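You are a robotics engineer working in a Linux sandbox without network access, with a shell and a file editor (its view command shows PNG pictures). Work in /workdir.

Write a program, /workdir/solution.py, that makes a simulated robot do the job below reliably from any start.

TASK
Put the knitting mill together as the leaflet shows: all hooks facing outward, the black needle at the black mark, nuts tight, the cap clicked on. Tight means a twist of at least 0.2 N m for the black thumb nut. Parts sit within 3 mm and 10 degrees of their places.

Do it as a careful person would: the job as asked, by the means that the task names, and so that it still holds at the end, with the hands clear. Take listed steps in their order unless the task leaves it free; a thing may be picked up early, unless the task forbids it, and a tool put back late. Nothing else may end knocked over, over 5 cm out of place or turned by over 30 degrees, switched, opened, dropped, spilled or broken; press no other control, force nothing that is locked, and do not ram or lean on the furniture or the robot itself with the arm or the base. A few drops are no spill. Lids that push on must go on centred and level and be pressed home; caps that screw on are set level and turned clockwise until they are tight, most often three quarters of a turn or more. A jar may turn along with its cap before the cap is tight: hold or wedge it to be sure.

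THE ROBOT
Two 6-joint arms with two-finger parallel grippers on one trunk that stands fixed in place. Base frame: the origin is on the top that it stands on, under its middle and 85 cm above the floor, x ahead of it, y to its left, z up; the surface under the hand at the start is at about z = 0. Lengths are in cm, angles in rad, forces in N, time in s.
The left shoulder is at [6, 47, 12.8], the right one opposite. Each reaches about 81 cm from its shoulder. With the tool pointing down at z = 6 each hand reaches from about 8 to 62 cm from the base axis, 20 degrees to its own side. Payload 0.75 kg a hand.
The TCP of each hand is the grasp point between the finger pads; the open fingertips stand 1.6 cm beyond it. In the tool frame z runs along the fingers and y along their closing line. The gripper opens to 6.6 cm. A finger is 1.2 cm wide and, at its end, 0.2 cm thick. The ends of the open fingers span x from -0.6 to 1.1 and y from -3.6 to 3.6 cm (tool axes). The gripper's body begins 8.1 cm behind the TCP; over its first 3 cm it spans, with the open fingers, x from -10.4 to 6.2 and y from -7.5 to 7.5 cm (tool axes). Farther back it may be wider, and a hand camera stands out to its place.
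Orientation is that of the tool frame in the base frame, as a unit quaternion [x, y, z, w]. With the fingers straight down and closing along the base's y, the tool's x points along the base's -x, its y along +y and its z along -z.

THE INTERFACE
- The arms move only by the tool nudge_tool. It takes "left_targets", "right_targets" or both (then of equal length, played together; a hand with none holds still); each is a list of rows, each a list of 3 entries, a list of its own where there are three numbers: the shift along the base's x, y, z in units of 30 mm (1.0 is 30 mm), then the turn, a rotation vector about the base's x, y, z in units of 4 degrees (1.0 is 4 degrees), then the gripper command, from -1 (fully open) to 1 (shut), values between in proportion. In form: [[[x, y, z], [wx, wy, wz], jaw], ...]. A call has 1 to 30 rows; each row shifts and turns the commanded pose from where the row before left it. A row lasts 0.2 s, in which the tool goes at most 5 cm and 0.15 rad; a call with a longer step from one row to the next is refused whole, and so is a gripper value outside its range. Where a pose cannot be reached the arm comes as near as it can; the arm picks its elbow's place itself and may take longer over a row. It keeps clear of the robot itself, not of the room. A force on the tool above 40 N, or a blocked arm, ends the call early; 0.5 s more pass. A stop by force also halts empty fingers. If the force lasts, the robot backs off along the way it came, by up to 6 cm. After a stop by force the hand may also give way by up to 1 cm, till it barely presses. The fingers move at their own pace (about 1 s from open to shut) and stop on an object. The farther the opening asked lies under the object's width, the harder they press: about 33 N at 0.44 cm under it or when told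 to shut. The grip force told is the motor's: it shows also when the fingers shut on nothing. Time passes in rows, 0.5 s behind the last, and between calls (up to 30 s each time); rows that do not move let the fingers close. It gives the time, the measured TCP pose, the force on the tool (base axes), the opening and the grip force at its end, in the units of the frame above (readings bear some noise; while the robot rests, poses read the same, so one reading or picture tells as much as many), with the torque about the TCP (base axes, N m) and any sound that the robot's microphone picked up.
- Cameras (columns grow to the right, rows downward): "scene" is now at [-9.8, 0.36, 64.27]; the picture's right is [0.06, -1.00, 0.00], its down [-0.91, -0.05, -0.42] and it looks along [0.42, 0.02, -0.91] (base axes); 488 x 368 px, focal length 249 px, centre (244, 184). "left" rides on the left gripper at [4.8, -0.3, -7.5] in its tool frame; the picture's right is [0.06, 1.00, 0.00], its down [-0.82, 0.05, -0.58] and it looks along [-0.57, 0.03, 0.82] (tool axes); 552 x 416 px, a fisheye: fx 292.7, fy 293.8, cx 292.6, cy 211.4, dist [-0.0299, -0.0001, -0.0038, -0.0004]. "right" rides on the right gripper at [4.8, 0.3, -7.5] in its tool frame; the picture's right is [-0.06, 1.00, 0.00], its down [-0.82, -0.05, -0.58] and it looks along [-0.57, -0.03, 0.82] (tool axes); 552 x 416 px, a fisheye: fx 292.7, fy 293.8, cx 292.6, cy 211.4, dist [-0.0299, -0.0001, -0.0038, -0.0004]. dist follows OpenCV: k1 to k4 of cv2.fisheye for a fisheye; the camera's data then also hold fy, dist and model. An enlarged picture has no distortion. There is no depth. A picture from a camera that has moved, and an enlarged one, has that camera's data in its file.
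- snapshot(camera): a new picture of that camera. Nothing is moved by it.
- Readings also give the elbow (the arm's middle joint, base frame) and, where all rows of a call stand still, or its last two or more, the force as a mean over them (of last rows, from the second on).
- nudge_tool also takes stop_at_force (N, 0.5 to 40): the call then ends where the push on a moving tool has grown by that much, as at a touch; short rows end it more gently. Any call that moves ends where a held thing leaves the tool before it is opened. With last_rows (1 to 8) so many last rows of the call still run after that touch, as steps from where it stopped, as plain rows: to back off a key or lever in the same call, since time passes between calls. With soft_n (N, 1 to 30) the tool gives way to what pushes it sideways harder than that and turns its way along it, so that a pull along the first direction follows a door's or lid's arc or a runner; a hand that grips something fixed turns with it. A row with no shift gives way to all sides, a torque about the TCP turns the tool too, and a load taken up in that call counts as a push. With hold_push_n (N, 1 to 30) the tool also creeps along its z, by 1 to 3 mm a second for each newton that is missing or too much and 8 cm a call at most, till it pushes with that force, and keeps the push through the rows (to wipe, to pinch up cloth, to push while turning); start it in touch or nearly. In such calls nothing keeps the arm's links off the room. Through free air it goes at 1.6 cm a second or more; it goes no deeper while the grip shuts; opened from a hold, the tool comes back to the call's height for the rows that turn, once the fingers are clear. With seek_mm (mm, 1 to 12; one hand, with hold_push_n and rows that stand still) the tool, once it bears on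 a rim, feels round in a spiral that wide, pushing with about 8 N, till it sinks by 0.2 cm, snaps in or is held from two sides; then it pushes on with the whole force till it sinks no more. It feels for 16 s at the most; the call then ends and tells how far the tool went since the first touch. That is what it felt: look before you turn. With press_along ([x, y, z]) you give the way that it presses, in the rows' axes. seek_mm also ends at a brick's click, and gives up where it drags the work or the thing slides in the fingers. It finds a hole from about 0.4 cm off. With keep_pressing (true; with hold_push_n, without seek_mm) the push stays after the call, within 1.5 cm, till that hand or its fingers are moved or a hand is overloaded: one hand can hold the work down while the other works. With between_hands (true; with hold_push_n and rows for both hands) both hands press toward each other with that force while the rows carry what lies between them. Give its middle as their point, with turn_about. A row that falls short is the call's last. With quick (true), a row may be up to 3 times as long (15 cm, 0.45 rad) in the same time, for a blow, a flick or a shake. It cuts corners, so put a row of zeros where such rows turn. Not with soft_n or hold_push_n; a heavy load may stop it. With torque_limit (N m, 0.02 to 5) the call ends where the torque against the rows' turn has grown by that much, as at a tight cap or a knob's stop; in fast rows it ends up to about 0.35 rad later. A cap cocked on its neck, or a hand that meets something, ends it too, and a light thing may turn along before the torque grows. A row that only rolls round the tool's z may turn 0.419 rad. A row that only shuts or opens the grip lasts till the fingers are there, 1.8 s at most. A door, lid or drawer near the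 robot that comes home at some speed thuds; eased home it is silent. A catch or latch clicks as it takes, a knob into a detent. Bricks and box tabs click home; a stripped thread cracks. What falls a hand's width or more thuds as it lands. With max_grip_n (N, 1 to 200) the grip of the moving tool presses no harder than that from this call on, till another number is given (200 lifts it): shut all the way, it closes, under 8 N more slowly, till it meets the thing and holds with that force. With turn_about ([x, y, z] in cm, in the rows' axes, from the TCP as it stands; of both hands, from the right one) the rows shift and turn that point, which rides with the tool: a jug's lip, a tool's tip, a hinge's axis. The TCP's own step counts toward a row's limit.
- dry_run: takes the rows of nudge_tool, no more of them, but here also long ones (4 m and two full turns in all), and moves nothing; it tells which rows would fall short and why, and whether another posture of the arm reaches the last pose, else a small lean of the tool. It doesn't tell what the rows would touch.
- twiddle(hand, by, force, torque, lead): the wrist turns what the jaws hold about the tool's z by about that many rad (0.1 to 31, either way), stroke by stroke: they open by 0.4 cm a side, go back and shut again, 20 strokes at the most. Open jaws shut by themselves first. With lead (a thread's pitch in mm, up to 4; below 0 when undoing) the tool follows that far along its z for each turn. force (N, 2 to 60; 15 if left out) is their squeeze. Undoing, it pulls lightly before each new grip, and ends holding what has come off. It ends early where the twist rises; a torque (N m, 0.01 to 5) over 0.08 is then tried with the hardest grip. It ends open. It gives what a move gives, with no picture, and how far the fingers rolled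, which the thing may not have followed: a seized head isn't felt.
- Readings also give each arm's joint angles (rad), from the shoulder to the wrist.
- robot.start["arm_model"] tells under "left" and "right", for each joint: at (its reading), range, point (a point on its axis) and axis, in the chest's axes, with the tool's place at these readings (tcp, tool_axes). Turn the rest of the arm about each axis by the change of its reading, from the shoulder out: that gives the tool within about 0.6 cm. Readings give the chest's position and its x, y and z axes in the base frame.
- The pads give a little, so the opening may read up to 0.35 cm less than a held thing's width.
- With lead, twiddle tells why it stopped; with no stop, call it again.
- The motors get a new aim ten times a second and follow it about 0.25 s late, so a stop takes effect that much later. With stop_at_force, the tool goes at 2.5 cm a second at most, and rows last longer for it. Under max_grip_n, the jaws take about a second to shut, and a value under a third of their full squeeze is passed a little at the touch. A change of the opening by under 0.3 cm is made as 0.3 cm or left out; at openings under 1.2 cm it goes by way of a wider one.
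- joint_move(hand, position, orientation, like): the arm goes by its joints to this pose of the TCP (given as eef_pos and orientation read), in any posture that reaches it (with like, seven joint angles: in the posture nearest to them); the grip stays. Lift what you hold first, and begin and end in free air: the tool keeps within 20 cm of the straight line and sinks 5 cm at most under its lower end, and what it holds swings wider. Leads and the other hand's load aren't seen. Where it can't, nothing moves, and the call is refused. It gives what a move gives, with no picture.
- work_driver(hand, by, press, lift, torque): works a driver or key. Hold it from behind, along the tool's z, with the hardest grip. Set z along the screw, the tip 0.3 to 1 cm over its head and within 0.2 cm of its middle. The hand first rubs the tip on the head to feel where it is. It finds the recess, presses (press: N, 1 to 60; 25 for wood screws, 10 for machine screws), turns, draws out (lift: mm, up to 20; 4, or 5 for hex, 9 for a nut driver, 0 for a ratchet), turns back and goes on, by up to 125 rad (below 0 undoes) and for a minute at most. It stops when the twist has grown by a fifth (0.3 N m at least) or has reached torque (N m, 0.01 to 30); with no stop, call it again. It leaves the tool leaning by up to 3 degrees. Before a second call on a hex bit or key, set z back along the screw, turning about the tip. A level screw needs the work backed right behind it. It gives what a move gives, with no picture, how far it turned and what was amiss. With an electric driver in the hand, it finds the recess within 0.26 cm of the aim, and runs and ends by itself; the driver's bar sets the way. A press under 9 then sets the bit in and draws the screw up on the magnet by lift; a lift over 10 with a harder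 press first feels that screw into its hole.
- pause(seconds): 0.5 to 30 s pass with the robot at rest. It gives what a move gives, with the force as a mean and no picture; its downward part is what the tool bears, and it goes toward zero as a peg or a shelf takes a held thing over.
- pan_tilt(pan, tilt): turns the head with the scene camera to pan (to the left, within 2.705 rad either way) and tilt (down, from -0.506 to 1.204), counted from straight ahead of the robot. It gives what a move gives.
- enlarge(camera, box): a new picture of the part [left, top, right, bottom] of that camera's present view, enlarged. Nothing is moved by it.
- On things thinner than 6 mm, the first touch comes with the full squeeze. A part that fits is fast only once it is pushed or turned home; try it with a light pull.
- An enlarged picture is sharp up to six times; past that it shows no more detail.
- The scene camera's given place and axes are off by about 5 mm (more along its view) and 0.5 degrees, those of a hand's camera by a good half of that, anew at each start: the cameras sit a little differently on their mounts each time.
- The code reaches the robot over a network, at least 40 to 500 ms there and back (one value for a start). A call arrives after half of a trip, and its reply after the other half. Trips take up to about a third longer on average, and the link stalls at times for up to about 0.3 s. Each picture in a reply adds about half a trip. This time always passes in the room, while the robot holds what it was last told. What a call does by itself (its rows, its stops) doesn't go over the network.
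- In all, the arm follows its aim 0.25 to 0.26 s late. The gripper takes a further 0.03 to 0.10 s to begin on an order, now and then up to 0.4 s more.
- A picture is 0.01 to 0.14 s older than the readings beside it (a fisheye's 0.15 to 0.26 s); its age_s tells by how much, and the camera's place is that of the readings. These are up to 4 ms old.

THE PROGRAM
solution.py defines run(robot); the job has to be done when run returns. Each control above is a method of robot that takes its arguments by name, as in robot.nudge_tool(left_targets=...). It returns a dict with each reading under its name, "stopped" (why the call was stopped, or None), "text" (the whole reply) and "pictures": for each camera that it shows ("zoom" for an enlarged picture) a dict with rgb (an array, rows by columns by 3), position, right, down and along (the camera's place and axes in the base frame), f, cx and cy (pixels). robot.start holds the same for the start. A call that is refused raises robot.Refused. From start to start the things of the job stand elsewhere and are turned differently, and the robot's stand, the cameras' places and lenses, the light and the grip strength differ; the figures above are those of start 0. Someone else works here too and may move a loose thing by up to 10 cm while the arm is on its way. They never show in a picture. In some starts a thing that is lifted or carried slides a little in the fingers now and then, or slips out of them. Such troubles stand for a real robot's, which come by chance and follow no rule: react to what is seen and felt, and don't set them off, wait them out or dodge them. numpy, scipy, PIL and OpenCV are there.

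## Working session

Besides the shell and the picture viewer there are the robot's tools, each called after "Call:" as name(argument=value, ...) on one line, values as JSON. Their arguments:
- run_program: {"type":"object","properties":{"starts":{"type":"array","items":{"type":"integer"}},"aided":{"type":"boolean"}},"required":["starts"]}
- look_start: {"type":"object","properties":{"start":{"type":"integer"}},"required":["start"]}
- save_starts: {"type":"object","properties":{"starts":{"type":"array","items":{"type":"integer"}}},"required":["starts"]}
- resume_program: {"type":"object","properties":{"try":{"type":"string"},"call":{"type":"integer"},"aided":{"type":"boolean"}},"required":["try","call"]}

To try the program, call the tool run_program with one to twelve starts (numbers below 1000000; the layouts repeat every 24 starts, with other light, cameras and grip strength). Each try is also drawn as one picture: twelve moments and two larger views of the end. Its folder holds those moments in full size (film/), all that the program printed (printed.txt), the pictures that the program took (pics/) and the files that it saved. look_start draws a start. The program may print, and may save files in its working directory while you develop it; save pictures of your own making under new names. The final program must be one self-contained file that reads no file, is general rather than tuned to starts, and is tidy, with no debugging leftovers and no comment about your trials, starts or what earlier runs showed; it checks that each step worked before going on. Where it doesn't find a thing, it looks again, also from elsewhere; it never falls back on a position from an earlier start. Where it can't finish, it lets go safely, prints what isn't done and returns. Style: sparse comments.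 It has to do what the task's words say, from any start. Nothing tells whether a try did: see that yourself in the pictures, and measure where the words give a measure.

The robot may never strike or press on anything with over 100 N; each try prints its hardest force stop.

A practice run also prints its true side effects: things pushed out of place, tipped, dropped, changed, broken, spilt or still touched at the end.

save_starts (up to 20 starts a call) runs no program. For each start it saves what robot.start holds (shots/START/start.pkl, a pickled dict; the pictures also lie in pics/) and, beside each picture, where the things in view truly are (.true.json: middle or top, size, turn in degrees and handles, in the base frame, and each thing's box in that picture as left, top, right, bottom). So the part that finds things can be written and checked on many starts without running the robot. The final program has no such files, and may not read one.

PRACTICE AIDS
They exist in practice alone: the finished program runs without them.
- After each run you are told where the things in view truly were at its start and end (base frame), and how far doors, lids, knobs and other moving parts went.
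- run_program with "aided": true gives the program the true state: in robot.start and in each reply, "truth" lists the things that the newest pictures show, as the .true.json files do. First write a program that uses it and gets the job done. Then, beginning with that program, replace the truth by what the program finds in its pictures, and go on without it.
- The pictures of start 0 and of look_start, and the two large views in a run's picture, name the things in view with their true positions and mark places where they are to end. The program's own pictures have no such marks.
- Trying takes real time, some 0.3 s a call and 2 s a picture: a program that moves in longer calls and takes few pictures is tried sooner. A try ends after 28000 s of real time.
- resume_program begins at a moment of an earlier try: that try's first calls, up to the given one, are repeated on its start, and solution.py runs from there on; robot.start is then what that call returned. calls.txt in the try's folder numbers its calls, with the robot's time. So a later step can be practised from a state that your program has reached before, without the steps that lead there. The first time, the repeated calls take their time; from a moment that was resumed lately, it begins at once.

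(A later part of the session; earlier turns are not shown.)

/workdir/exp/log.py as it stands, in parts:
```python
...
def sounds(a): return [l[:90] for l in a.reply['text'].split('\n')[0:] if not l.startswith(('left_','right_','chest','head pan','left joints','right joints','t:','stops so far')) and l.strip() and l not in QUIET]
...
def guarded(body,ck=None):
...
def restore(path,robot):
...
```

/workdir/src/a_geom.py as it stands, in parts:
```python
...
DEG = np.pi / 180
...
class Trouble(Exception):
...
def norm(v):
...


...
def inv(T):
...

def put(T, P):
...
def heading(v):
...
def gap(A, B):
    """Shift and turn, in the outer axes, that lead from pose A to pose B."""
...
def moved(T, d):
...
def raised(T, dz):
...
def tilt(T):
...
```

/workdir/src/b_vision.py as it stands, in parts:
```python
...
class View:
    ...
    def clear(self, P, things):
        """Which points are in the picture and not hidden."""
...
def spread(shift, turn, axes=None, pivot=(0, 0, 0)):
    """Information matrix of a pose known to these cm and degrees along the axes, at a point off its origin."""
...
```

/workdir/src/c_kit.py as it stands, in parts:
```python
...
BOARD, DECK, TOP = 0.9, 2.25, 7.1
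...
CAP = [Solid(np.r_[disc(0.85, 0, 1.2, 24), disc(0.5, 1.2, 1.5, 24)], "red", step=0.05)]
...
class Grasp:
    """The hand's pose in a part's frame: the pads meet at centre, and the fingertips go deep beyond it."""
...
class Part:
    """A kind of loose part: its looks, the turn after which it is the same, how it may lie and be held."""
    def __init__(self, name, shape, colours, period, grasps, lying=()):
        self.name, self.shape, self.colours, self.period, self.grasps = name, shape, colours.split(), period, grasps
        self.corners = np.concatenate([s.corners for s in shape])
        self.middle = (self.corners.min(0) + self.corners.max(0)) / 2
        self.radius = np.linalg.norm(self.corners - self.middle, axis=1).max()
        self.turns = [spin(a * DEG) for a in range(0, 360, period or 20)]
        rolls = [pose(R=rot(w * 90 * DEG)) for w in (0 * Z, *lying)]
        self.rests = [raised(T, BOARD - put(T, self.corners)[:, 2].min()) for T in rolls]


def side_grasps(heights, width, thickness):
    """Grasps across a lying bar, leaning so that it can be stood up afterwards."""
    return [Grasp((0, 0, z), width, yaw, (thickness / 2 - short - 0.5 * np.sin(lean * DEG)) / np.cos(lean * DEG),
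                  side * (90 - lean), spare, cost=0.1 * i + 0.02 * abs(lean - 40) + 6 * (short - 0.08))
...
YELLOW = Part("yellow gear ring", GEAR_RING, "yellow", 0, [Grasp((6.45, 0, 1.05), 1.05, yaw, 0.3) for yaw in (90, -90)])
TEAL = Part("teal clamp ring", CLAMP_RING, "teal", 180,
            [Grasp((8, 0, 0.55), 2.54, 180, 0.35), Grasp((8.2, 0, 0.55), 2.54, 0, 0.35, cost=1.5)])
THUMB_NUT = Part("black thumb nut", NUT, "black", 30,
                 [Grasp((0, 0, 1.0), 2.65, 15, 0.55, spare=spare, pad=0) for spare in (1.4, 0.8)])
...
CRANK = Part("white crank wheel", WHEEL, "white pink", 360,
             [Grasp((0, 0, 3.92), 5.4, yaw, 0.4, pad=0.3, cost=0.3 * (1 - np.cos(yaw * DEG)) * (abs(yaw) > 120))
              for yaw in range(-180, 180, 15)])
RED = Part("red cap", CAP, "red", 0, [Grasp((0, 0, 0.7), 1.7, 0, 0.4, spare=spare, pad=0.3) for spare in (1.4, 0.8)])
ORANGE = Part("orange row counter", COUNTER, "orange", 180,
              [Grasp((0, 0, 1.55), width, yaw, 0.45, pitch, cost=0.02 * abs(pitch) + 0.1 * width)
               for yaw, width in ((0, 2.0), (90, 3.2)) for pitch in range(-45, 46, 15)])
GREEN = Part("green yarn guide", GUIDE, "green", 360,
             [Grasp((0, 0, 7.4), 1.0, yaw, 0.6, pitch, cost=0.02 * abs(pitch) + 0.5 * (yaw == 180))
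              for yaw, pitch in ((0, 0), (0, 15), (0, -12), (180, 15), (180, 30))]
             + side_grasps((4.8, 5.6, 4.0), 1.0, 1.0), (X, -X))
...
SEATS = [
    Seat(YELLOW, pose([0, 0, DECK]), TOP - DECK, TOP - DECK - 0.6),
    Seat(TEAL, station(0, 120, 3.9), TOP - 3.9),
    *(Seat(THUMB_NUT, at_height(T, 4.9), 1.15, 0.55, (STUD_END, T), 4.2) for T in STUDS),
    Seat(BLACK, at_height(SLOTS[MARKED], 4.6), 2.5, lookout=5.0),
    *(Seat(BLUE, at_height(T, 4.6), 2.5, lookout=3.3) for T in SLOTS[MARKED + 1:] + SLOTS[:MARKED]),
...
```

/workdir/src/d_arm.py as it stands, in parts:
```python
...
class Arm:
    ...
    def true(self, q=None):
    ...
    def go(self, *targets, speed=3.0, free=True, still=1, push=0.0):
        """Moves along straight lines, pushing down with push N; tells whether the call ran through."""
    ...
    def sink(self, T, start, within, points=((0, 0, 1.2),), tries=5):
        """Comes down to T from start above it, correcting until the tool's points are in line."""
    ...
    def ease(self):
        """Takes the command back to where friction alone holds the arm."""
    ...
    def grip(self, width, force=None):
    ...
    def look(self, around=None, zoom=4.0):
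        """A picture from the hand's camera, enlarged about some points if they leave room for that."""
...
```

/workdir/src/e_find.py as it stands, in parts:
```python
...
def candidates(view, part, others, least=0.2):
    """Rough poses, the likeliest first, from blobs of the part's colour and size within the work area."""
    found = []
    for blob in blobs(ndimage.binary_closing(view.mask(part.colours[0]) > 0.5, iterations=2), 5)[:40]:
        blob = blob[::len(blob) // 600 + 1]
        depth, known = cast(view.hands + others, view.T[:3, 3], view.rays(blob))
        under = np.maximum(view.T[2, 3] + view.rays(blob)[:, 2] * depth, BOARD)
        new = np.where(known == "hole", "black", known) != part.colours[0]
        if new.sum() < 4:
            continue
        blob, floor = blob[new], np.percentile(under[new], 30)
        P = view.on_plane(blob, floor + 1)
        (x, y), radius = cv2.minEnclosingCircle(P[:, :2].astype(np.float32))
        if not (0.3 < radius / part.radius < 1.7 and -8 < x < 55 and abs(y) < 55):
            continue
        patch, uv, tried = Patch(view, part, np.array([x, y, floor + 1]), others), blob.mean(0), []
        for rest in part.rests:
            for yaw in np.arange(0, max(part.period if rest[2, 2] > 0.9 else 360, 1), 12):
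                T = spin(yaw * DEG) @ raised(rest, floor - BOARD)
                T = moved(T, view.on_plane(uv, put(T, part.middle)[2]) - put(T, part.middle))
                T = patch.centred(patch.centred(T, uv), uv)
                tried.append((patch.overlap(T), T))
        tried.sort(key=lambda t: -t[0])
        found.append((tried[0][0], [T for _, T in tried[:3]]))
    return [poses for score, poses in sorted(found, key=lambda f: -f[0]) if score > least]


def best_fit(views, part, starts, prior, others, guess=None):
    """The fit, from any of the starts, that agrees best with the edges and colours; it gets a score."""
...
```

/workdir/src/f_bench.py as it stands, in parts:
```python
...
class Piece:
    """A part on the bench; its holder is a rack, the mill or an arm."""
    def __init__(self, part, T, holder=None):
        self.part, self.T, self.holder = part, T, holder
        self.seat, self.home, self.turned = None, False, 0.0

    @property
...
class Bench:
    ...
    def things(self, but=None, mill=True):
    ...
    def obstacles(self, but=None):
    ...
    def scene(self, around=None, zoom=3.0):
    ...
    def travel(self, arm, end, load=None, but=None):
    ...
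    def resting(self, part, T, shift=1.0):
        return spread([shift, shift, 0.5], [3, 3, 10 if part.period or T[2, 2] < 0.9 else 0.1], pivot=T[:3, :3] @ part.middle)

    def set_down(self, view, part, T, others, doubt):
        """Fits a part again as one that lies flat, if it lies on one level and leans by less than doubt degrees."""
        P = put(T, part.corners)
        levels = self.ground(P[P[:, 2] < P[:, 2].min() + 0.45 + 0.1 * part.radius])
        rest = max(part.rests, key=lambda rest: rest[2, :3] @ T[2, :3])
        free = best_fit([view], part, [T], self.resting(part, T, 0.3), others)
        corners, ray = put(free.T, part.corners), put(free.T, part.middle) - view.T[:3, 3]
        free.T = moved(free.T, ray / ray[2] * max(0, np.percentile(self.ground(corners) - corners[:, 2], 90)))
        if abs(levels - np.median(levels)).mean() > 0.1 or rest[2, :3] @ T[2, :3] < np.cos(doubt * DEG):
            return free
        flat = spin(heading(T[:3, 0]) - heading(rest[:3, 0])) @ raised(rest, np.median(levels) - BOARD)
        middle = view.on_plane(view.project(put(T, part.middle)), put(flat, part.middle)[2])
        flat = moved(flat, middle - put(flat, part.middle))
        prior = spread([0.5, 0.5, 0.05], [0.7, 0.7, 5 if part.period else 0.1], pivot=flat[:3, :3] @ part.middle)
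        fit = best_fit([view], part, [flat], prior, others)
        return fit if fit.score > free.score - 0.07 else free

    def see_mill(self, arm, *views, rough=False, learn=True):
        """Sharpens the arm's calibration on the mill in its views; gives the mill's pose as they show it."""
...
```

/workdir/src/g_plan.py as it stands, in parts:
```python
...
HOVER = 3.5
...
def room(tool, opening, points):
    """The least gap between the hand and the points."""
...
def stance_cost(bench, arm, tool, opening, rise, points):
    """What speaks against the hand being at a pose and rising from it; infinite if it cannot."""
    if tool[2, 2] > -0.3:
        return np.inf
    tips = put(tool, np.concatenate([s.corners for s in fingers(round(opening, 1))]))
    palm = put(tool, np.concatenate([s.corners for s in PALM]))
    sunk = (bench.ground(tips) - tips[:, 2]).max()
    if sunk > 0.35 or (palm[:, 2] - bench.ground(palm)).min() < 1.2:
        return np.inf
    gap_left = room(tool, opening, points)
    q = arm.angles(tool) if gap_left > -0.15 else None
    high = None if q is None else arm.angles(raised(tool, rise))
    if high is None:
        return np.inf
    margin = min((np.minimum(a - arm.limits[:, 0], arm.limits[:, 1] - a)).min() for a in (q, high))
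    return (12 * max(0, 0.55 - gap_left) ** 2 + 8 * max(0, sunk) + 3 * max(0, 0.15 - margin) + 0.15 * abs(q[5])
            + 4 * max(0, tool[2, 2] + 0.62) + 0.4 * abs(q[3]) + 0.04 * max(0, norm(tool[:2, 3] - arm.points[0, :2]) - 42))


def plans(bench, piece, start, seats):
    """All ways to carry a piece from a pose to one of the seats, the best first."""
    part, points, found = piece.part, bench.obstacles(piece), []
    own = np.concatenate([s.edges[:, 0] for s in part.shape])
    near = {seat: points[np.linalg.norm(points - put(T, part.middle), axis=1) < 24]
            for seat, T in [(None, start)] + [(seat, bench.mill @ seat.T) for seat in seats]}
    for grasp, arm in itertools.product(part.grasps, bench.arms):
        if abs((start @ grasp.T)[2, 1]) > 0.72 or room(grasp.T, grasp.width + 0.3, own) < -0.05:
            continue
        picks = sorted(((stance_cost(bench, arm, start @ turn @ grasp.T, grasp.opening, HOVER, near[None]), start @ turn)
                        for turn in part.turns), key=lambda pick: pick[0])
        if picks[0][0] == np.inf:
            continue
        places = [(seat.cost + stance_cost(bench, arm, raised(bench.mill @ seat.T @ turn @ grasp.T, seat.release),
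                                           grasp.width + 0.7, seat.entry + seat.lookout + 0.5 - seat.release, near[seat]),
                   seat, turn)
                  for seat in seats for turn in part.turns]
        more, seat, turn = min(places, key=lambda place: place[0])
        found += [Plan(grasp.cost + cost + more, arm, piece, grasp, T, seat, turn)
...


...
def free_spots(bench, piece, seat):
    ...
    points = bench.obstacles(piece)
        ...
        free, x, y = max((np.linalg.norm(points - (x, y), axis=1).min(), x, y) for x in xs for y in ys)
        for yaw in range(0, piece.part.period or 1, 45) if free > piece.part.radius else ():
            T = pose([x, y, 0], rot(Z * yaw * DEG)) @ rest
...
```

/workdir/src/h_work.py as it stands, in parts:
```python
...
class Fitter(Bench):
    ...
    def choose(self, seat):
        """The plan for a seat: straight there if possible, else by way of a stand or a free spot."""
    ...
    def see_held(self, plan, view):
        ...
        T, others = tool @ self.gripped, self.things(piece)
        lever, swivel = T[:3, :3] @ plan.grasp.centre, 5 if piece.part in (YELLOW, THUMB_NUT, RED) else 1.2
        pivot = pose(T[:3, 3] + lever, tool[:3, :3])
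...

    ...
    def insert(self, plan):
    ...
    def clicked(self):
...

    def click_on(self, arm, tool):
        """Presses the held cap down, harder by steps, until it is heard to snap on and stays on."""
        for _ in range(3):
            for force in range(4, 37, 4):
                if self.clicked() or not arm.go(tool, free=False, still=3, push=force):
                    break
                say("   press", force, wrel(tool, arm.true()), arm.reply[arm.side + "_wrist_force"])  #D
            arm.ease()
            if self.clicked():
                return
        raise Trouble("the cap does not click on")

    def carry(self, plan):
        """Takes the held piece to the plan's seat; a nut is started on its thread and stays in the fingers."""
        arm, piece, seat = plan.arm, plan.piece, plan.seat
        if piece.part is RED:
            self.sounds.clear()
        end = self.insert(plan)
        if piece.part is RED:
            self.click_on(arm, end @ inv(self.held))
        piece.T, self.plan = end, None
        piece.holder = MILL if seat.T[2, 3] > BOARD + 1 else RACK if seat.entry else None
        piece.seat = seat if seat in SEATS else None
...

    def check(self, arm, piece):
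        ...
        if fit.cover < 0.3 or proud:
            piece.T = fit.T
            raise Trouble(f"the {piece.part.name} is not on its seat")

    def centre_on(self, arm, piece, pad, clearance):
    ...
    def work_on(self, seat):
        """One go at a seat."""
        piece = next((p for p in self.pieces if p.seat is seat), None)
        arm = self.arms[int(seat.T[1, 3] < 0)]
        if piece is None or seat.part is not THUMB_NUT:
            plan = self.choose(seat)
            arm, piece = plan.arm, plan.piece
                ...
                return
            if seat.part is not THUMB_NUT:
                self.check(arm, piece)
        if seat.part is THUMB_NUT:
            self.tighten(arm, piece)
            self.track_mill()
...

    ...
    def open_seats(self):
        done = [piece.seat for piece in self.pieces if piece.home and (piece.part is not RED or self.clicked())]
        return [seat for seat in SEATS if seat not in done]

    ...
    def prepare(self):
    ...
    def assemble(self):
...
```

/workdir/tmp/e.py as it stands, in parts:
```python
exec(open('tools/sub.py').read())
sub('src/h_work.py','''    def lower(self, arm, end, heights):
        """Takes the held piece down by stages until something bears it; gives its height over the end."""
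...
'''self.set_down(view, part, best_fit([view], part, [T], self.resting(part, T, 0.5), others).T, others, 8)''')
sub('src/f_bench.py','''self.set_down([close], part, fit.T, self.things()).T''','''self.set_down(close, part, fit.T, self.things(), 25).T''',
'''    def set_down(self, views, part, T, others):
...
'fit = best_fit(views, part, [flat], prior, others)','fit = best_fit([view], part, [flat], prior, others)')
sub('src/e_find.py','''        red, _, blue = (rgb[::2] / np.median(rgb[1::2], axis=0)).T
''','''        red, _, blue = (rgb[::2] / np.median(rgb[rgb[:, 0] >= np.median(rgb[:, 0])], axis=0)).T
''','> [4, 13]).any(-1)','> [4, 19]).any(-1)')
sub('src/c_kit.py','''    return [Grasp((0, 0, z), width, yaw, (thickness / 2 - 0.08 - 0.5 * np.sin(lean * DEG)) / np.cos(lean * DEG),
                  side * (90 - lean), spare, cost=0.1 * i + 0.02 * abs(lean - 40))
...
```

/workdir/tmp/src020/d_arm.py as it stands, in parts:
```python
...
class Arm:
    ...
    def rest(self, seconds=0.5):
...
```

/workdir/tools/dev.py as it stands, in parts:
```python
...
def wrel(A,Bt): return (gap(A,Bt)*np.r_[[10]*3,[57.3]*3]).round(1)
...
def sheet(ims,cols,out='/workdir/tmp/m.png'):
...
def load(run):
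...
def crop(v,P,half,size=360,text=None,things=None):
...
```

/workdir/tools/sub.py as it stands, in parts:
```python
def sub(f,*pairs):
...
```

View /workdir/tmp/m.png

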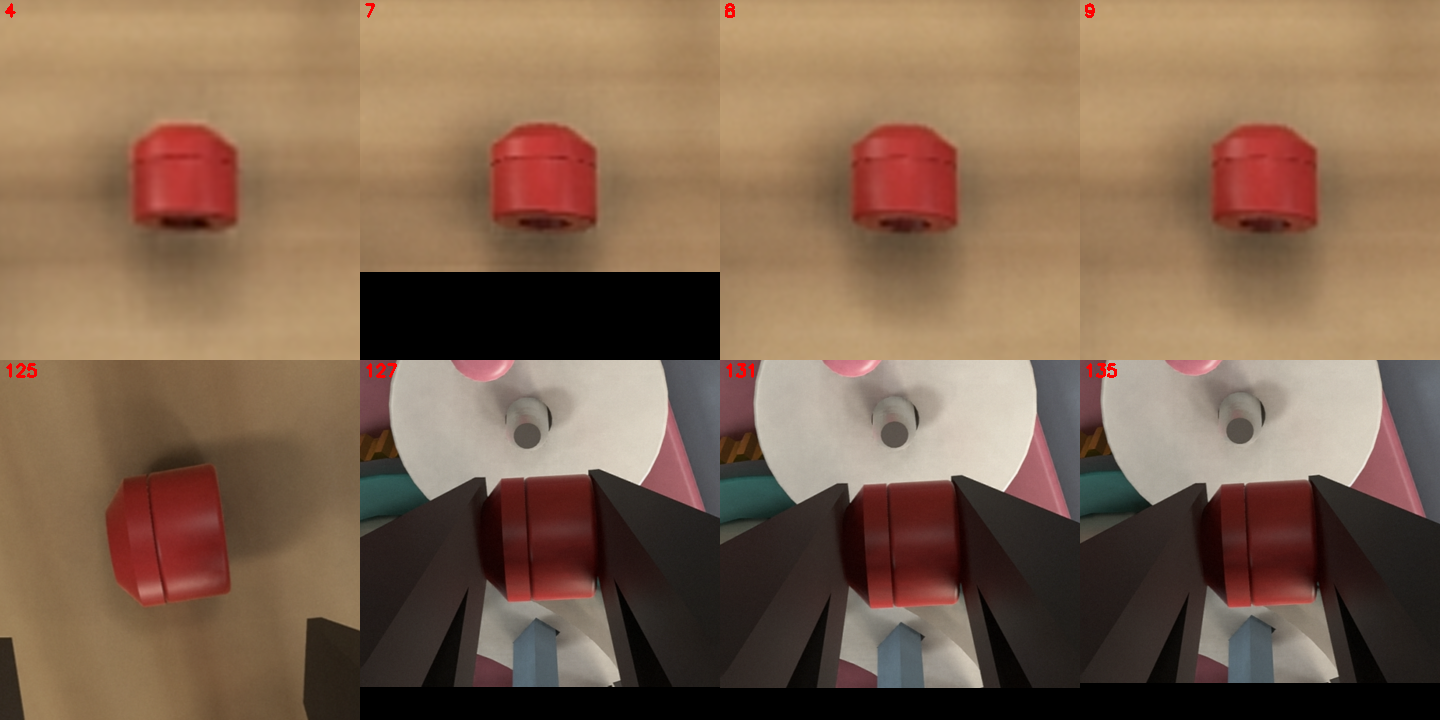

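```bash
cd /workdir && cat > tmp/a.py <<'E'
exec(open('tools/dev.py').read())
ims=[]
for n in range(20):
    s=pickle.load(open(f'shots/{n}/start.pkl','rb'))
    v=View(s['pictures']['scene'])
    im=crop(v,np.array([9,-9.,1.5]),11,size=280,text=n)
    ims.append(im)
sheet(ims,5)
E
python3 tmp/a.py
```

```text
(no output)
```

View /workdir/tmp/m.png

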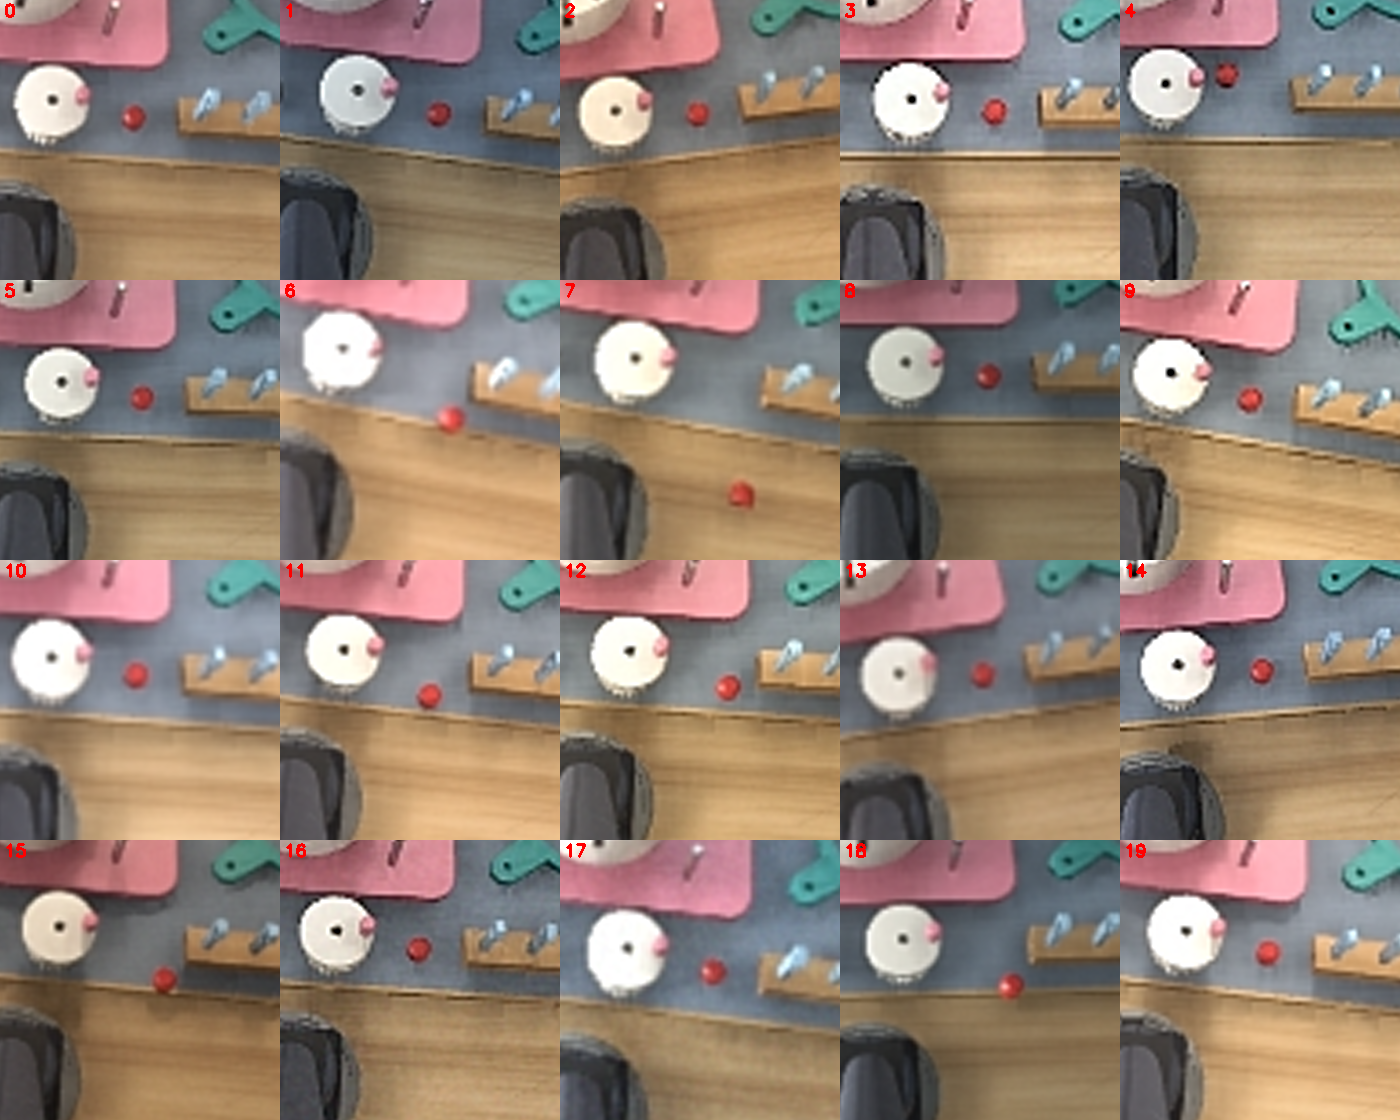

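```bash
cd /workdir && grep -H "slipped" runs/*/log.txt | cut -c1-170 | head -20; echo; awk '/^== 17/{n++} n==1' runs/027_start4/log.txt | grep -v "sink\|\[1.*\]$" | cut -c1-150 | head -70
```

```text
== 17 red cap right cost 2.47 t 1046.7 call 647  yaw/lean [(-160, 0), (68, 0)]
  inspect 0.93 0.79 0.94 [ 0.8  0.8  0.1 -0.1  0.2 -0. ]
  at grasp [-0.1  1.   0.   0.1  0.2 -0.1]
  width 1.62 [-0.2  0.7 -0.6  0.   0.2 -0.1]
   mill 0.71 n 188 [-1.  -0.1  0.   0.1  0.6 -0.1]
  in hand 0.65 0.34 [-0.4  0.  -0.1  0.1 -0.2  1.2] slid 0.65 [-0.4 -0.  -0.1  0.  -0.3  1.2] width 1.62
   landmark 1.83 [-0.2 -0.2  0. ]
   lower 0.65 [ 0.2 -0.   6.8 -0.2 -0.1 -0.4] [-0.5, 0.6, 5.2] []
   lower 0.30 [ 0.5  0.5  3.1 -0.1 -0.2  0.1] [-0.2, 1.3, 5.3] []
   press 4 [0.8 0.6 1.2 0.1 0.2 0. ] [-0.5, 0.2, 12.6]
   press 8 [0.7 0.7 1.4 0.1 0.1 0. ] [0.6, 0.4, 2.1]
   press 12 [0.8 0.7 1.4 0.1 0.1 0. ] [-0.6, -0.8, 7.2]
   press 16 [ 0.7  0.6 -0.1 -0.1  0.1  0. ] [-2.6, -7.0, 16.3]
   press 24 [ 0.5  0.6 -0.3  0.1  0.  -0. ] [2.2, 2.3, 11.7]
   press 28 [ 0.3 -0.1 -0.3 -0.1  0.1  0. ] [0.6, -2.2, 10.0]
   press 32 [ 0.3 -0.2 -0.2 -0.2  0.1  0. ] [0.6, 1.0, 15.3]
   press 36 [ 0.4 -0.1 -0.4 -0.1  0.1  0. ] [-0.4, -2.0, 17.5]
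   press 4 [ 0.4  0.2  0.2 -0.1  0.1  0. ] [3.0, 8.4, 0.4]
   press 8 [ 0.4  0.3 -0.2 -0.   0.   0. ] [2.3, 6.2, 1.0]
   press 16 [ 0.4  0.2 -0.3 -0.1 -0.  -0. ] [-0.5, 0.0, 3.9]
   press 20 [ 0.1  0.3 -0.4 -0.1 -0.  -0.1] [0.8, -5.9, 4.0]
   press 24 [ 0.1  0.3 -0.3 -0.   0.1 -0.1] [-2.2, -5.7, 7.8]
   press 28 [ 0.1  0.  -0.4 -0.2  0.   0. ] [-2.0, -8.2, 8.3]
   press 32 [-0.1  0.1 -0.5 -0.2  0.   0. ] [0.6, -1.2, 15.8]
   press 36 [ 0.1 -0.  -0.6 -0.2  0.   0.1] [-0.2, 1.4, 19.0]
   press 8 [ 0.1 -0.  -0.4 -0.1  0.1  0.2] [3.0, 8.9, 0.5]
   press 12 [ 0.3 -0.1 -0.5 -0.2 -0.   0.1] [0.5, 1.1, 1.8]
   press 20 [ 0.3  0.1 -0.7 -0.  -0.1  0.1] [0.4, -1.7, 7.1]
   press 24 [ 0.1  0.2 -0.7 -0.   0.   0.1] [3.9, 8.1, 13.1]
   press 28 [ 0.1  0.1 -0.7 -0.   0.   0. ] [0.5, 1.4, 13.9]
   press 36 [ 0.1 -0.2 -0.9 -0.1  0.1  0. ] [0.2, -1.9, 14.4]
!! the cap does not click on t 1113.8 call 693 [[], []]
# ck seat 17 call 693
   lower 1.70 [ 0.1 -0.4 16.9 -0.1  0.1 -0.1] [-0.5, 0.9, 4.7] []
   lower 0.60 [-0.1  0.7  6.4 -0.   0.1 -0.2] [0.9, 1.7, 5.4] []
   lower -0.30 [ 0.   0.8 -2.3  0.1  0.  -0.1] [0.4, 0.9, 8.9] []
  track 0.74 [-0.2 -0.2  0.  -0.  -0.  -0. ]
  review blue needle 0.42 0.50 [-0.4 -0.1 -0.3 -0.2 -0.8  0.1]
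  review blue needle 0.63 0.65 [-0.3  0.  -0.2  0.2 -0.9  0. ]
  review black needle 0.86 0.42 [-0.4  0.1 -0.1  0.6 -0.6 -0.5]
  review blue needle 0.71 0.56 [-0.4  0.7 -0.3  0.4 -0.6  0.2]
  review blue needle 0.68 0.59 [-0.4 -0.6 -0.3 -0.2 -0.9  0.2]
  review blue needle 0.52 0.55 [-0.7  0.3 -0.4 -0.  -1.3  0.2]
  review blue needle 0.51 0.60 [-0.5  0.  -0.3 -0.3 -1.  -0.2]
  review blue needle 0.58 0.63 [-0.4  0.4 -0.3  0.4 -0.9 -0. ]
  review blue needle 0.80 0.65 [-0.4 -0.1 -0.3 -0.4 -0.6 -0.2]
  review blue needle 0.51 0.52 [-0.4  0.6 -0.3 -0.2 -0.8 -0. ]
  review blue needle 0.42 0.54 [-0.2  0.5 -0.2 -0.4 -0.4  0.3]
  review blue needle 0.52 0.62 [-0.2  0.7 -0.1 -0.1 -0.3 -0. ]
  review yellow gear ring 0.47 0.41 [-0.1  0.  -0.1 -0.1 -0.3 -0. ]
  review teal clamp ring 0.65 0.71 [-0.4  1.2 -0.7 -0.1 -0.1  0.1]
  review white crank wheel 0.69 0.65 [-0.   0.3 -0.3  0.4 -0.6  0.3]
  review black thumb nut 0.86 0.79 [-0.5 -0.7 -0.3  0.   0.1 -0.2]
  review black thumb nut 0.91 0.78 [-0.1  0.4  0.  -0.2 -0.2 -0.2]
  rack 0.72 [12.33 24.27] 
  rack 0.75 [ 12.64 -22.09] 
  spot orange row counter 0.92 [ 2.51 35.29  1.43]
  spot green yarn guide 0.97 [22.28 25.71  1.6 ]
orange row counter [  5.6 335.9  -0.2  -0.8  -2.4 156.7]
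green yarn guide [ 212.   288.3   15.    -8.   124.2 -124.9]
# ck seat 17 call 714
```

```bash
cd /workdir && for s in 027_start1 027_start3 027_start5 027_start9; do echo $s; awk '/^== 17/{n++} /^== 18/{exit} n==1' runs/$s/log.txt | grep "lower\|press\|HEARD\|check" | cut -c1-120; done
```

```text
027_start1
   lower 0.65 [-0.2 -0.8  8.1  0.3  0.   0.1] [0.2, 2.1, 4.4] []
   lower 0.30 [ 0.2  0.4  5.2  0.4 -0.   0.1] [-0.4, 0.7, 3.4] []
   lower 0.00 [ 0.2  0.2  1.8  0.5 -0.   0.1] [1.0, 5.2, 4.7] []
   press 4 [ 0.4  0.2  0.9  0.2  0.  -0. ] [-3.3, -11.3, 2.0]
   press 8 [ 0.4  0.5  0.5  0.3  0.  -0. ] [0.4, -1.8, 9.7]
   press 12 [ 0.3  0.5  0.5  0.3  0.  -0. ] [-1.1, -3.9, 10.8]
   press 16 [ 0.3  0.7  0.7  0.2 -0.1  0. ] [-1.3, -8.6, 12.8]
   HEARD snap
   press 20 [ 0.4  0.5 -0.5  0.1  0.1  0. ] [-1.5, -7.1, 14.1]
  check 0.72 0.45 0.80 [ 0.2  0.2  0.8 -0.5 -0.1  0.2]
027_start3
   lower 0.65 [-0.2 -0.9  7.   0.  -0.1  0. ] [-1.0, 1.1, 5.2] []
   lower 0.30 [ 0.2 -0.6  3.9  0.  -0.1 -0. ] [-0.1, 2.6, 4.7] []
   lower 0.00 [ 0.2 -0.7  1.1  0.2 -0.1 -0.1] [0.9, 1.4, 5.2] []
   press 4 [ 0.4 -0.1  0.9  0.1 -0.1 -0.1] [-3.5, -11.2, 3.7]
   press 8 [ 0.4  0.2  0.8  0.1 -0.1 -0.1] [-0.8, -3.5, 9.5]
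   press 12 [ 0.1  0.3  0.8  0.2  0.1 -0.1] [-2.5, -6.9, 13.3]
   HEARD snap
   press 16 [ 0.1  0.1 -0.2 -0.1 -0.  -0.2] [-1.9, -6.5, 15.2]
  check 0.72 0.43 0.81 [ 0.1 -0.1  0.7 -0.2 -0.  -0.3]
027_start5
   lower 0.65 [ 0.   0.4  6.9  0.2 -0.1 -0.3] [1.2, 2.2, 6.0] []
   lower 0.30 [-0.1  0.6  4.5  0.2 -0.1 -0.2] [-0.7, 1.3, 5.0] []
   lower 0.00 [-0.2 -0.2  1.3  0.2 -0.1 -0.1] [0.4, 4.0, 8.9] []
   press 4 [-0.1  0.1  1.2  0.2 -0.1 -0.1] [-3.2, -11.1, 3.8]
   press 8 [-0.2  0.5  1.1  0.2 -0.1 -0.1] [-2.8, -11.1, 7.0]
   press 12 [-0.1  0.5  1.   0.2  0.1 -0. ] [1.9, 7.2, 19.5]
   press 16 [-0.2  0.4  0.9  0.2  0.1 -0.1] [-0.6, -4.0, 17.4]
   HEARD snap
   press 20 [-0.2  0.1 -0.2  0.1  0.1 -0.1] [1.5, 3.7, 21.6]
  check 0.69 0.42 0.77 [ 0.1 -0.1  0.7 -0.2 -0.1  0.4]
027_start9
   lower 0.65 [ 0.9 -0.   7.7  0.1 -0.1 -0.1] [1.2, 2.8, 5.4] []
   lower 0.30 [ 0.6  0.8  3.6  0.2 -0.1  0.1] [0.6, 0.3, 5.4] []
   lower 0.00 [ 0.5  0.8  1.6  0.3 -0.2  0.1] [0.7, 1.8, 5.3] []
   press 4 [ 0.3  0.5  1.1  0.3 -0.2  0.1] [1.5, 2.3, 9.9]
   press 8 [ 0.1  0.5  1.1  0.3 -0.1  0.1] [1.3, 2.3, 10.9]
   press 12 [ 0.2  0.4  0.8  0.2 -0.1  0.1] [0.3, -0.2, 13.1]
   press 16 [ 0.3  0.6  0.8  0.2 -0.   0.1] [-0.8, -7.0, 12.9]
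   HEARD snap
   press 20 [ 0.5  0.8 -0.4 -0.  -0.1  0. ] [0.9, 0.4, 15.6]
  check 0.73 0.47 0.80 [ 0.5  0.6  0.9 -0.5 -0.  -0.8]
```

```bash
cd /workdir && grep -n "^== 17\|^!!\|HEARD\|red cap\|width" runs/027_start4/log.txt | sed -n '/== 17/,$p' | grep -v "in hand\|\[.* red cap\]" | cut -c1-130 | head -60; sed -n '660,670p' runs/027_start4/calls.txt | cut -c1-250; cat runs/027_start4/printed.txt | tail -3
```

```text
569:== 17 red cap right cost 2.47 t 1046.7 call 647  yaw/lean [(-160, 0), (68, 0)]
575:  width 1.62 [-0.2  0.7 -0.6  0.   0.2 -0.1]
614:!! the cap does not click on t 1113.8 call 693 [[], []]
648:  spot red cap 0.94 [14.11 -6.67  1.55]
653:red cap [134.8 -81.6   9.   -0.   -0.2   2. ]
657:== 17 red cap right cost 2.31 t 1143.4 call 715  yaw/lean [(-160, 0), (68, 0)]
663:  width 1.62 [ 1.   1.3  0.   0.2 -0.2  0.1]
702:!! the cap does not click on t 1222.7 call 762 [[], []]
738:  spot red cap 0.94 [14.02 -6.66  1.58]
743:red cap [134.2 -81.2   9.   -0.   -0.2   2. ]
747:== 17 red cap right cost 1.99 t 1254.5 call 786  yaw/lean [(-160, 0), (68, 0)]
753:  width 1.62 [-0.   0.2 -0.4 -0.1 -0.1 -0.1]
792:!! the cap does not click on t 1334.0 call 833 [[], []]
828:  spot red cap 0.94 [13.89 -6.68  1.53]
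833:red cap [132.8 -81.1   9.    0.1  -0.2   1.9]
837:== 17 red cap right cost 1.12 t 1365.8 call 857  yaw/lean [(-160, 0), (68, 0)]
843:  width 1.62 [ 0.8  0.   0.1  0.3 -0.1  0.3]
882:!! the cap does not click on t 1445.7 call 904 [[], []]
916:  spot red cap 0.94 [13.77 -6.6   1.56]
921:red cap [131.8 -80.2   9.    0.1  -0.2   1.9]
925:== 17 red cap right cost 1.03 t 1475.8 call 926  yaw/lean [(-160, 0), (68, 0)]
931:  width 1.62 [-0.1 -0.7 -0.4  0.1  0.4  0.3]
970:!! the cap does not click on t 1554.8 call 973 [[], []]
1004:  spot red cap 0.94 [13.72 -6.57  1.54]
1009:red cap [131.3 -79.4   9.    0.1  -0.3   1.9]
1022:<run_path>.Trouble: the red cap could not be fitted
660 1069.1 s nudge_tool
661 1070.5 s nudge_tool
662 1071.7 s nudge_tool
663 1072.9 s nudge_tool
664 1074.3 s nudge_tool
665 1075.7 s nudge_tool
666 1077.1 s nudge_tool
667 1078.5 s nudge_tool
668 1079.9 s nudge_tool
669 1081.3 s nudge_tool
670 1082.7 s nudge_tool
    raise Trouble(f"the {seat.part.name} could not be fitted")
<run_path>.Trouble: the red cap could not be fitted
```

```bash
cd /workdir && cat > tmp/a.py <<'E'
exec(open('tools/dev.py').read())
V,ex=load('027_start4')
ims=[]
for i,v in enumerate(V):
    if v.tag in('red cap',): ims.append(crop(v,put(v.T0,RED.middle),2.5,size=280,text=i))
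print(len(ims))
sheet(ims[:15],5)
E
python3 tmp/a.py
```

```text
10
```

View /workdir/tmp/m.png

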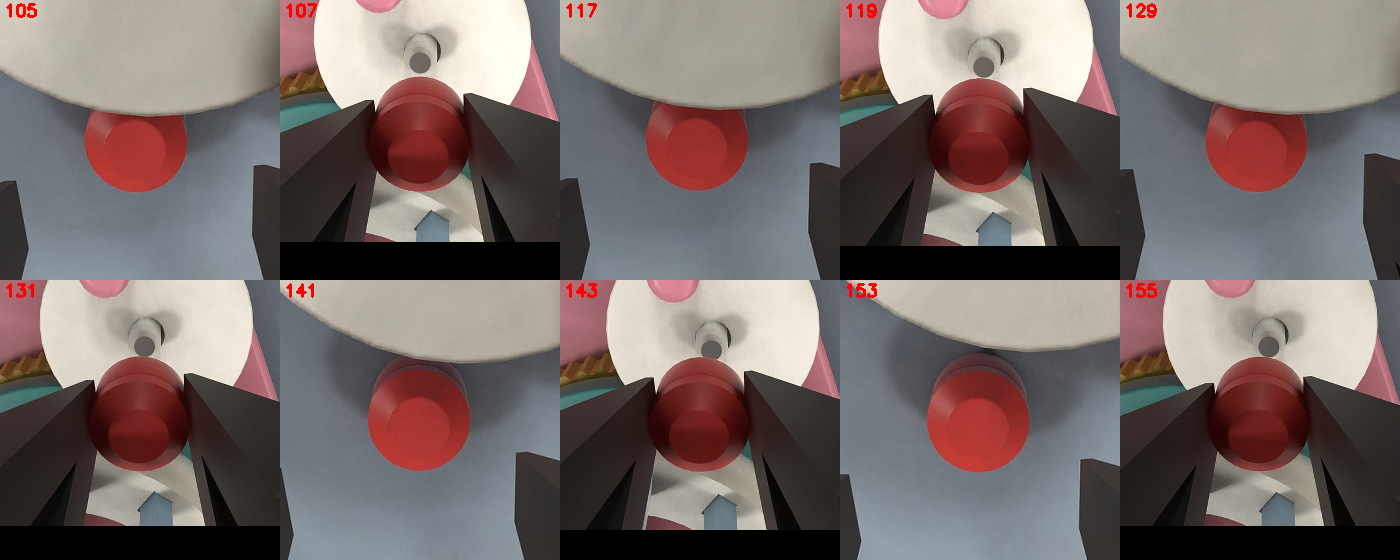

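```bash
cd /workdir && sed -n '/^== 0/,/^== 1 /p' runs/027_start7/log.txt | grep -v "sink\|spot\|^[a-z].* \[" | cut -c1-170 | head -50; grep -h '^!!' runs/02[4567]_start*/log.txt | sed -E 's/ t [0-9.]+ call.*//' | sort | uniq -c | sort -rn; grep -h "in hand" runs/02[57]_start*/log.txt | awk '{for(i=1;i<=NF;i++) if($i=="slid") if ($(i+1)>$3+0.08) print}' | cut -c1-170 | head -20
```

```text
== 0 yellow gear ring left cost 0.40 t 110.4 call 49  yaw/lean [(-50, 6), (-130, 0)]
   [26 yellow gear ring]
  inspect 0.82 0.50 0.99 [ 1.4  3.5 -2.3  0.4  0.7 -0. ]
  at grasp [-0.   1.3 -1.   0.1  0.1 -0.1]
  width 1.01 [-0.   1.4 -1.   0.1  0.1  0.1]
!! the left arm was stopped on its way: stopped in row 9 (left hand): the held thing left the tool; the commanded pose is now the measured one t 126.7 call 57 [['stopped 
# ck seat 0 call 57
   [27 scene]
   [28 scene]
  track 0.64 [-0.1 -0.   0.  -0.  -0.  -0. ]
   [29 scene]
   [30 scene]
  rack 0.53 [11.83 22.41] uuauuu
   [31 scene]
  rack 0.51 [ 11.88 -24.01] uuuuuu
   [32 scene]
   [33 scene]
   [34 scene]
   [35 scene]
   [36 scene]
   [37 scene]
   [38 scene]
# ck seat 0 call 73
== 0 yellow gear ring left cost 0.35 t 135.2 call 73  yaw/lean [(-30, 1), (-10, 0)]
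   [39 yellow gear ring]
  inspect 0.80 0.47 0.97 [ 1.5  3.  -0.4  1.2  0.4 -0. ]
  at grasp [ 0.6 -0.9  0.3 -0.1 -0.   0. ]
  width 0.88 [ 0.8 -1.1 -0.3 -0.1 -0.1  0.1]
   [40 wide]
   mill 0.52 n 231 [-0.2  0.1 -0.3 -0.   0.  -0. ]
  in hand 0.74 0.46 [ 1.3  1.3 -0.9 -0.2 -0.5 -1.1] slid 0.75 [ 1.3  1.3 -0.9 -0.2 -0.5 -2.9] width 0.88
   lower 4.60 [ 0.2  0.7 46.8  0.2 -0.   0.1] [1.2, -2.6, 5.7] []
   lower 4.25 [-0.1  0.6 42.5 -0.2  0.2 -0. ] [0.9, -3.3, 4.3] []
   lower 3.95 [ 0.4  0.1 40.5 -0.3  0.  -0.1] [0.6, -1.6, 4.6] []
   [41 yellow gear ring]
  check 0.72 0.39 0.86 [0.3 1.6 4.1 4.1 1.2 1.2]
# ck seat 1 call 91
== 1 teal clamp ring right cost 0.56 t 173.6 call 91  yaw/lean [(130, 1), (120, 0)]
     30 !! no grip is found for the yellow gear ring
      6 !! no grip is found for the green yarn guide
      5 !! the cap does not click on
      3 !! the orange row counter is not where it was
      2 !! the green yarn guide is not where it was
      1 !! the teal clamp ring is not where it was
      1 !! the right hand cannot reach [18.  -8.2  9.9]
      1 !! the right hand cannot reach [17.9 -8.5 10. ]
      1 !! the right hand cannot reach [17.9 -8.2  9.9]
      1 !! the right hand cannot reach [17.9 -8.1 10. ]
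      1 !! the right hand cannot reach [17.6 -8.5  9.9]
      1 !! the nut is not on its stud
      1 !! the left arm was stopped on its way: stopped in row 9 (left hand): the held thing left the tool; the commanded pose is now the measured one
      1 !! the black thumb nut is not where it was
  in hand 0.47 0.10 [-0.8 -0.  -0.2  0.   0.4  0.7] slid 0.61 [-3.2  0.5  0.   0.1 51.5  0.7] width 1.44
  in hand 0.46 0.07 [-1.1  0.8 -1.1 -0.  -0.4 -0.7] slid 0.65 [-6.   1.1  1.1  0.1 54.2  0.7] width 1.44
  in hand 0.45 0.07 [-0.2  0.4 -0.   0.   0.  -1.2] slid 0.63 [-2.7  1.3 -0.7  0.  50.3  1.7] width 1.44
  in hand 0.47 0.12 [-1.1 -0.1 -0.7 -0.   0.2 -0.8] slid 0.60 [-4.8  0.6  1.8  0.  50.9 -0.6] width 1.44
  in hand 0.49 0.10 [-0.9  0.3 -0.5  0.  -0.3 -1.7] slid 0.66 [-4.8  0.5  1.  -0.  52.7 -0.6] width 1.44
```

```bash
cd /workdir && cp -r src tmp/src_027 && cat > tmp/ed.py <<'E'
exec(open('tools/sub.py').read())
sub('src/c_kit.py',
'''RED = Part("red cap", CAP, "red", 0, [Grasp((0, 0, 0.7), 1.7, 0, 0.4, spare=spare, pad=0.3) for spare in (1.4, 0.8)])
''','''RED = Part("red cap", CAP, "red", 0,
           [Grasp((0, 0, 0.7), 1.7, 90, 0.4, pitch, spare, 0.3, cost=1.5 * (pitch != 0))
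            for pitch in (0, -35, 35, -45, 45, -55, 55) for spare in (1.4, 0.8)], (X, -X))
PRESS = Grasp((0, 0, 1.5), 0, 0, 0).T  # the shut fingertips on the cap
''')
sub('src/f_bench.py',
'''        self.seat, self.home, self.turned = None, False, 0.0
''','''        self.seat, self.sits, self.home, self.turned = None, False, False, 0.0
''',
'''        return spread([shift, shift, 0.5], [3, 3, 10 if part.period or T[2, 2] < 0.9 else 0.1], pivot=T[:3, :3] @ part.middle)
''','''        return spread([shift, shift, 0.5], [3, 3, 10 if part.yaws(T) else 0.1], pivot=T[:3, :3] @ part.middle)
''',
'''[0.7, 0.7, 5 if part.period else 0.1]''','''[0.7, 0.7, 5 if part.yaws(flat) else 0.1]''')
sub('src/c_kit.py',
'''        self.rests = [raised(T, BOARD - put(T, self.corners)[:, 2].min()) for T in rolls]
''','''        self.rests = [raised(T, BOARD - put(T, self.corners)[:, 2].min()) for T in rolls]

    def yaws(self, T):
        """The degrees of turn about the upright within which the part at that pose looks different."""
        return self.period if abs(T[2, 2]) > 0.9 else 360
''')
sub('src/e_find.py',
'''max(part.period if rest[2, 2] > 0.9 else 360, 1)''','''part.yaws(rest) or 1''')
sub('src/g_plan.py',
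'''        if abs((start @ grasp.T)[2, 1]) > 0.72 or room(grasp.T, grasp.width + 0.3, own) < -0.05:
            continue
        picks = sorted(((stance_cost(bench, arm, start @ turn @ grasp.T, grasp.opening, HOVER, near[None]), start @ turn)
                        for turn in part.turns), key=lambda pick: pick[0])
''','''        if room(grasp.T, grasp.width + 0.3, own) < -0.05:
            continue
        picks = sorted(((stance_cost(bench, arm, start @ turn @ grasp.T, grasp.opening, HOVER, near[None]), start @ turn)
                        for turn in part.turns), key=lambda pick: pick[0])
''',
'''    if tool[2, 2] > -0.3:
        return np.inf
''','''    if tool[2, 2] > -0.3 or abs(tool[2, 1]) > 0.72:
        return np.inf
''',
'''            + 4 * max(0, tool[2, 2] + 0.62) + 0.4 * abs(q[3]) + 0.04 * max(0, norm(tool[:2, 3] - arm.points[0, :2]) - 42))''',
'''            + 4 * max(0, tool[2, 2] + 0.62) + 8 * tool[2, 1] ** 2 + 0.4 * abs(q[3])
            + 0.04 * max(0, norm(tool[:2, 3] - arm.points[0, :2]) - 42))''',
'''range(0, piece.part.period or 1, 45)''','''range(0, piece.part.yaws(rest) or 1, 45)''')
sub('src/h_work.py',
'''5 if piece.part in (YELLOW, THUMB_NUT, RED) else 1.2''','''5 if piece.part in (YELLOW, THUMB_NUT) else 1.2''',
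'''    def click_on(self, arm, tool):
        """Presses the held cap down, harder by steps, until it is heard to snap on and stays on."""
        for _ in range(3):
            for force in range(4, 37, 4):
                if self.clicked() or not arm.go(tool, free=False, still=3, push=force):
                    break
                say("   press", force, wrel(tool, arm.true()), arm.reply[arm.side + "_wrist_force"])  #D
            arm.ease()
            if self.clicked():
                return
        raise Trouble("the cap does not click on")

''','''    def click_on(self, arm, piece):
        """Presses on the cap with the shut fingers, harder by steps, until it is heard to snap on."""
        points = self.obstacles(piece)
        turn = min(RED.turns, key=lambda turn: stance_cost(self, arm, piece.T @ turn @ PRESS, 0, HOVER, points))
        for _ in range(3):
            if self.clicked():
                return
            arm.jaw = 2.5
            self.travel(arm, raised(piece.T @ turn @ PRESS, 2.0), but=piece)
            self.see_mill(arm, arm.look())
            seen = self.check(arm, piece)
            tool = moved(piece.T @ turn @ PRESS, gap(piece.T, seen)[:2])
            arm.grip(0)
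            arm.sink(raised(tool, 0.5), 0.5, 0.08)
            for force in range(0, 80, 4):
                if not arm.go(tool, speed=0.3, free=False, still=3, push=force):
                    break
                say("   press", force, wrel(tool, arm.true()), arm.reply[arm.side + "_wrist_force"])  #D
                if self.clicked() or arm.reply[arm.side + "_wrist_force"][2] > 33 or gap(tool, arm.true())[2] < -0.4:
                    break
            arm.ease()
            arm.go(raised(tool, 2.0), speed=1.0, free=False, still=2)
        if not self.clicked():
            print("The cap was pressed hard but not heard to click.")

''',
'''        if piece.part is RED:
            self.sounds.clear()
        end = self.insert(plan)
        if piece.part is RED:
            self.click_on(arm, end @ inv(self.held))
        piece.T, self.plan = end, None
''','''        if piece.part is RED:
            self.sounds.clear()
        piece.T, self.plan = self.insert(plan), None
''',
'''            piece.T = fit.T
            raise Trouble(f"the {piece.part.name} is not on its seat")
''','''            piece.T, piece.sits = fit.T, False
            raise Trouble(f"the {piece.part.name} is not on its seat")
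        return fit.T
''',
'''        piece = next((p for p in self.pieces if p.seat is seat), None)
        arm = self.arms[int(seat.T[1, 3] < 0)]
        if piece is None or seat.part is not THUMB_NUT:
''','''        piece = next((p for p in self.pieces if p.seat is seat and p.sits), None)
        arm = self.arms[int(seat.T[1, 3] < 0)]
        if piece is None:
''',
'''            if seat.part is not THUMB_NUT:
                self.check(arm, piece)
        if seat.part is THUMB_NUT:
''','''            piece.sits = True
            if seat.part is not THUMB_NUT:
                self.check(arm, piece)
        if seat.part is RED:
            self.click_on(arm, piece)
        if seat.part is THUMB_NUT:
''',
'''        done = [piece.seat for piece in self.pieces if piece.home and (piece.part is not RED or self.clicked())]
''','''        done = [piece.seat for piece in self.pieces if piece.home]
''')
E
python3 tmp/ed.py && cat > exp/e28.py <<'E'
def body(B,robot):
    B.prepare()
    SEATS[:]=SEATS[16:18]
    B.missing=lambda part:int(part in (CRANK,RED,YELLOW,TEAL,ORANGE,GREEN))-sum(p.part is part for p in B.pieces)
    B.assemble()
    say('DONE',len(B.open_seats()),'t',robot.t,'calls',robot.n)
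    B.scene();B.scene(B.mill[:3,3]+4*Z,4)
run=guarded(body)
E
./mk.sh exp/e28.py; cat > tmp/a.py <<'E'
exec(open('tools/dev.py').read())
exec(open('exp/log.py').read())
import time
def say(*a): print(*a)
class R:
    n=0
    def dry_run(s,**k): return dict(text='')
V,ex=load('027_start7')
B=restore('runs/027_start7/ck719.pkl',R())
for p in B.pieces: p.sits=p.home
B.pieces=[p for p in B.pieces if p.part is not RED]
close=V[8]
for starts in candidates(close,RED,B.things())[:2]:
    fit=best_fit([close],RED,starts,B.resting(RED,starts[0]),B.things());print(fit.score,fit.T)
    f=B.set_down(close,RED,fit.T,B.things(),25);print(f.score,f.T)
B.pieces.append(Piece(RED,f.T))
t0=time.time();p=B.choose(SEATS[17]);print(time.time()-t0)
T0,T1=p.start@p.grasp.T,B.mill@p.seat.T@p.turn@p.grasp.T
print(p.arm.side,p.cost,p.seat is SEATS[17],[(round(heading(-T[:3,0])/DEG),round(180-tilt(T)/DEG),T[:3,2]) for T in (T0,T1)])
E
python3 tmp/a.py
```

```text
0.9519956418569275 [[  0.07  -0.03   1.     3.48]
 [  1.     0.04  -0.06 -12.4 ]
 [ -0.04   1.     0.03   1.11]
 [  0.     0.     0.     1.  ]]
0.9384346675432282 [[  0.07  -0.     1.     3.54]
 [  1.     0.    -0.07 -12.46]
 [ -0.     1.     0.     0.84]
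 [  0.     0.     0.     1.  ]]Traceback (most recent call last):
  File "/workdir/tmp/a.py", line 17, in <module>
    t0=time.time();p=B.choose(SEATS[17]);print(time.time()-t0)
                     ~~~~~~~~^^^^^^^^^^^
  File "<string>", line 34, in choose
Trouble: no grip is found for the red cap
```

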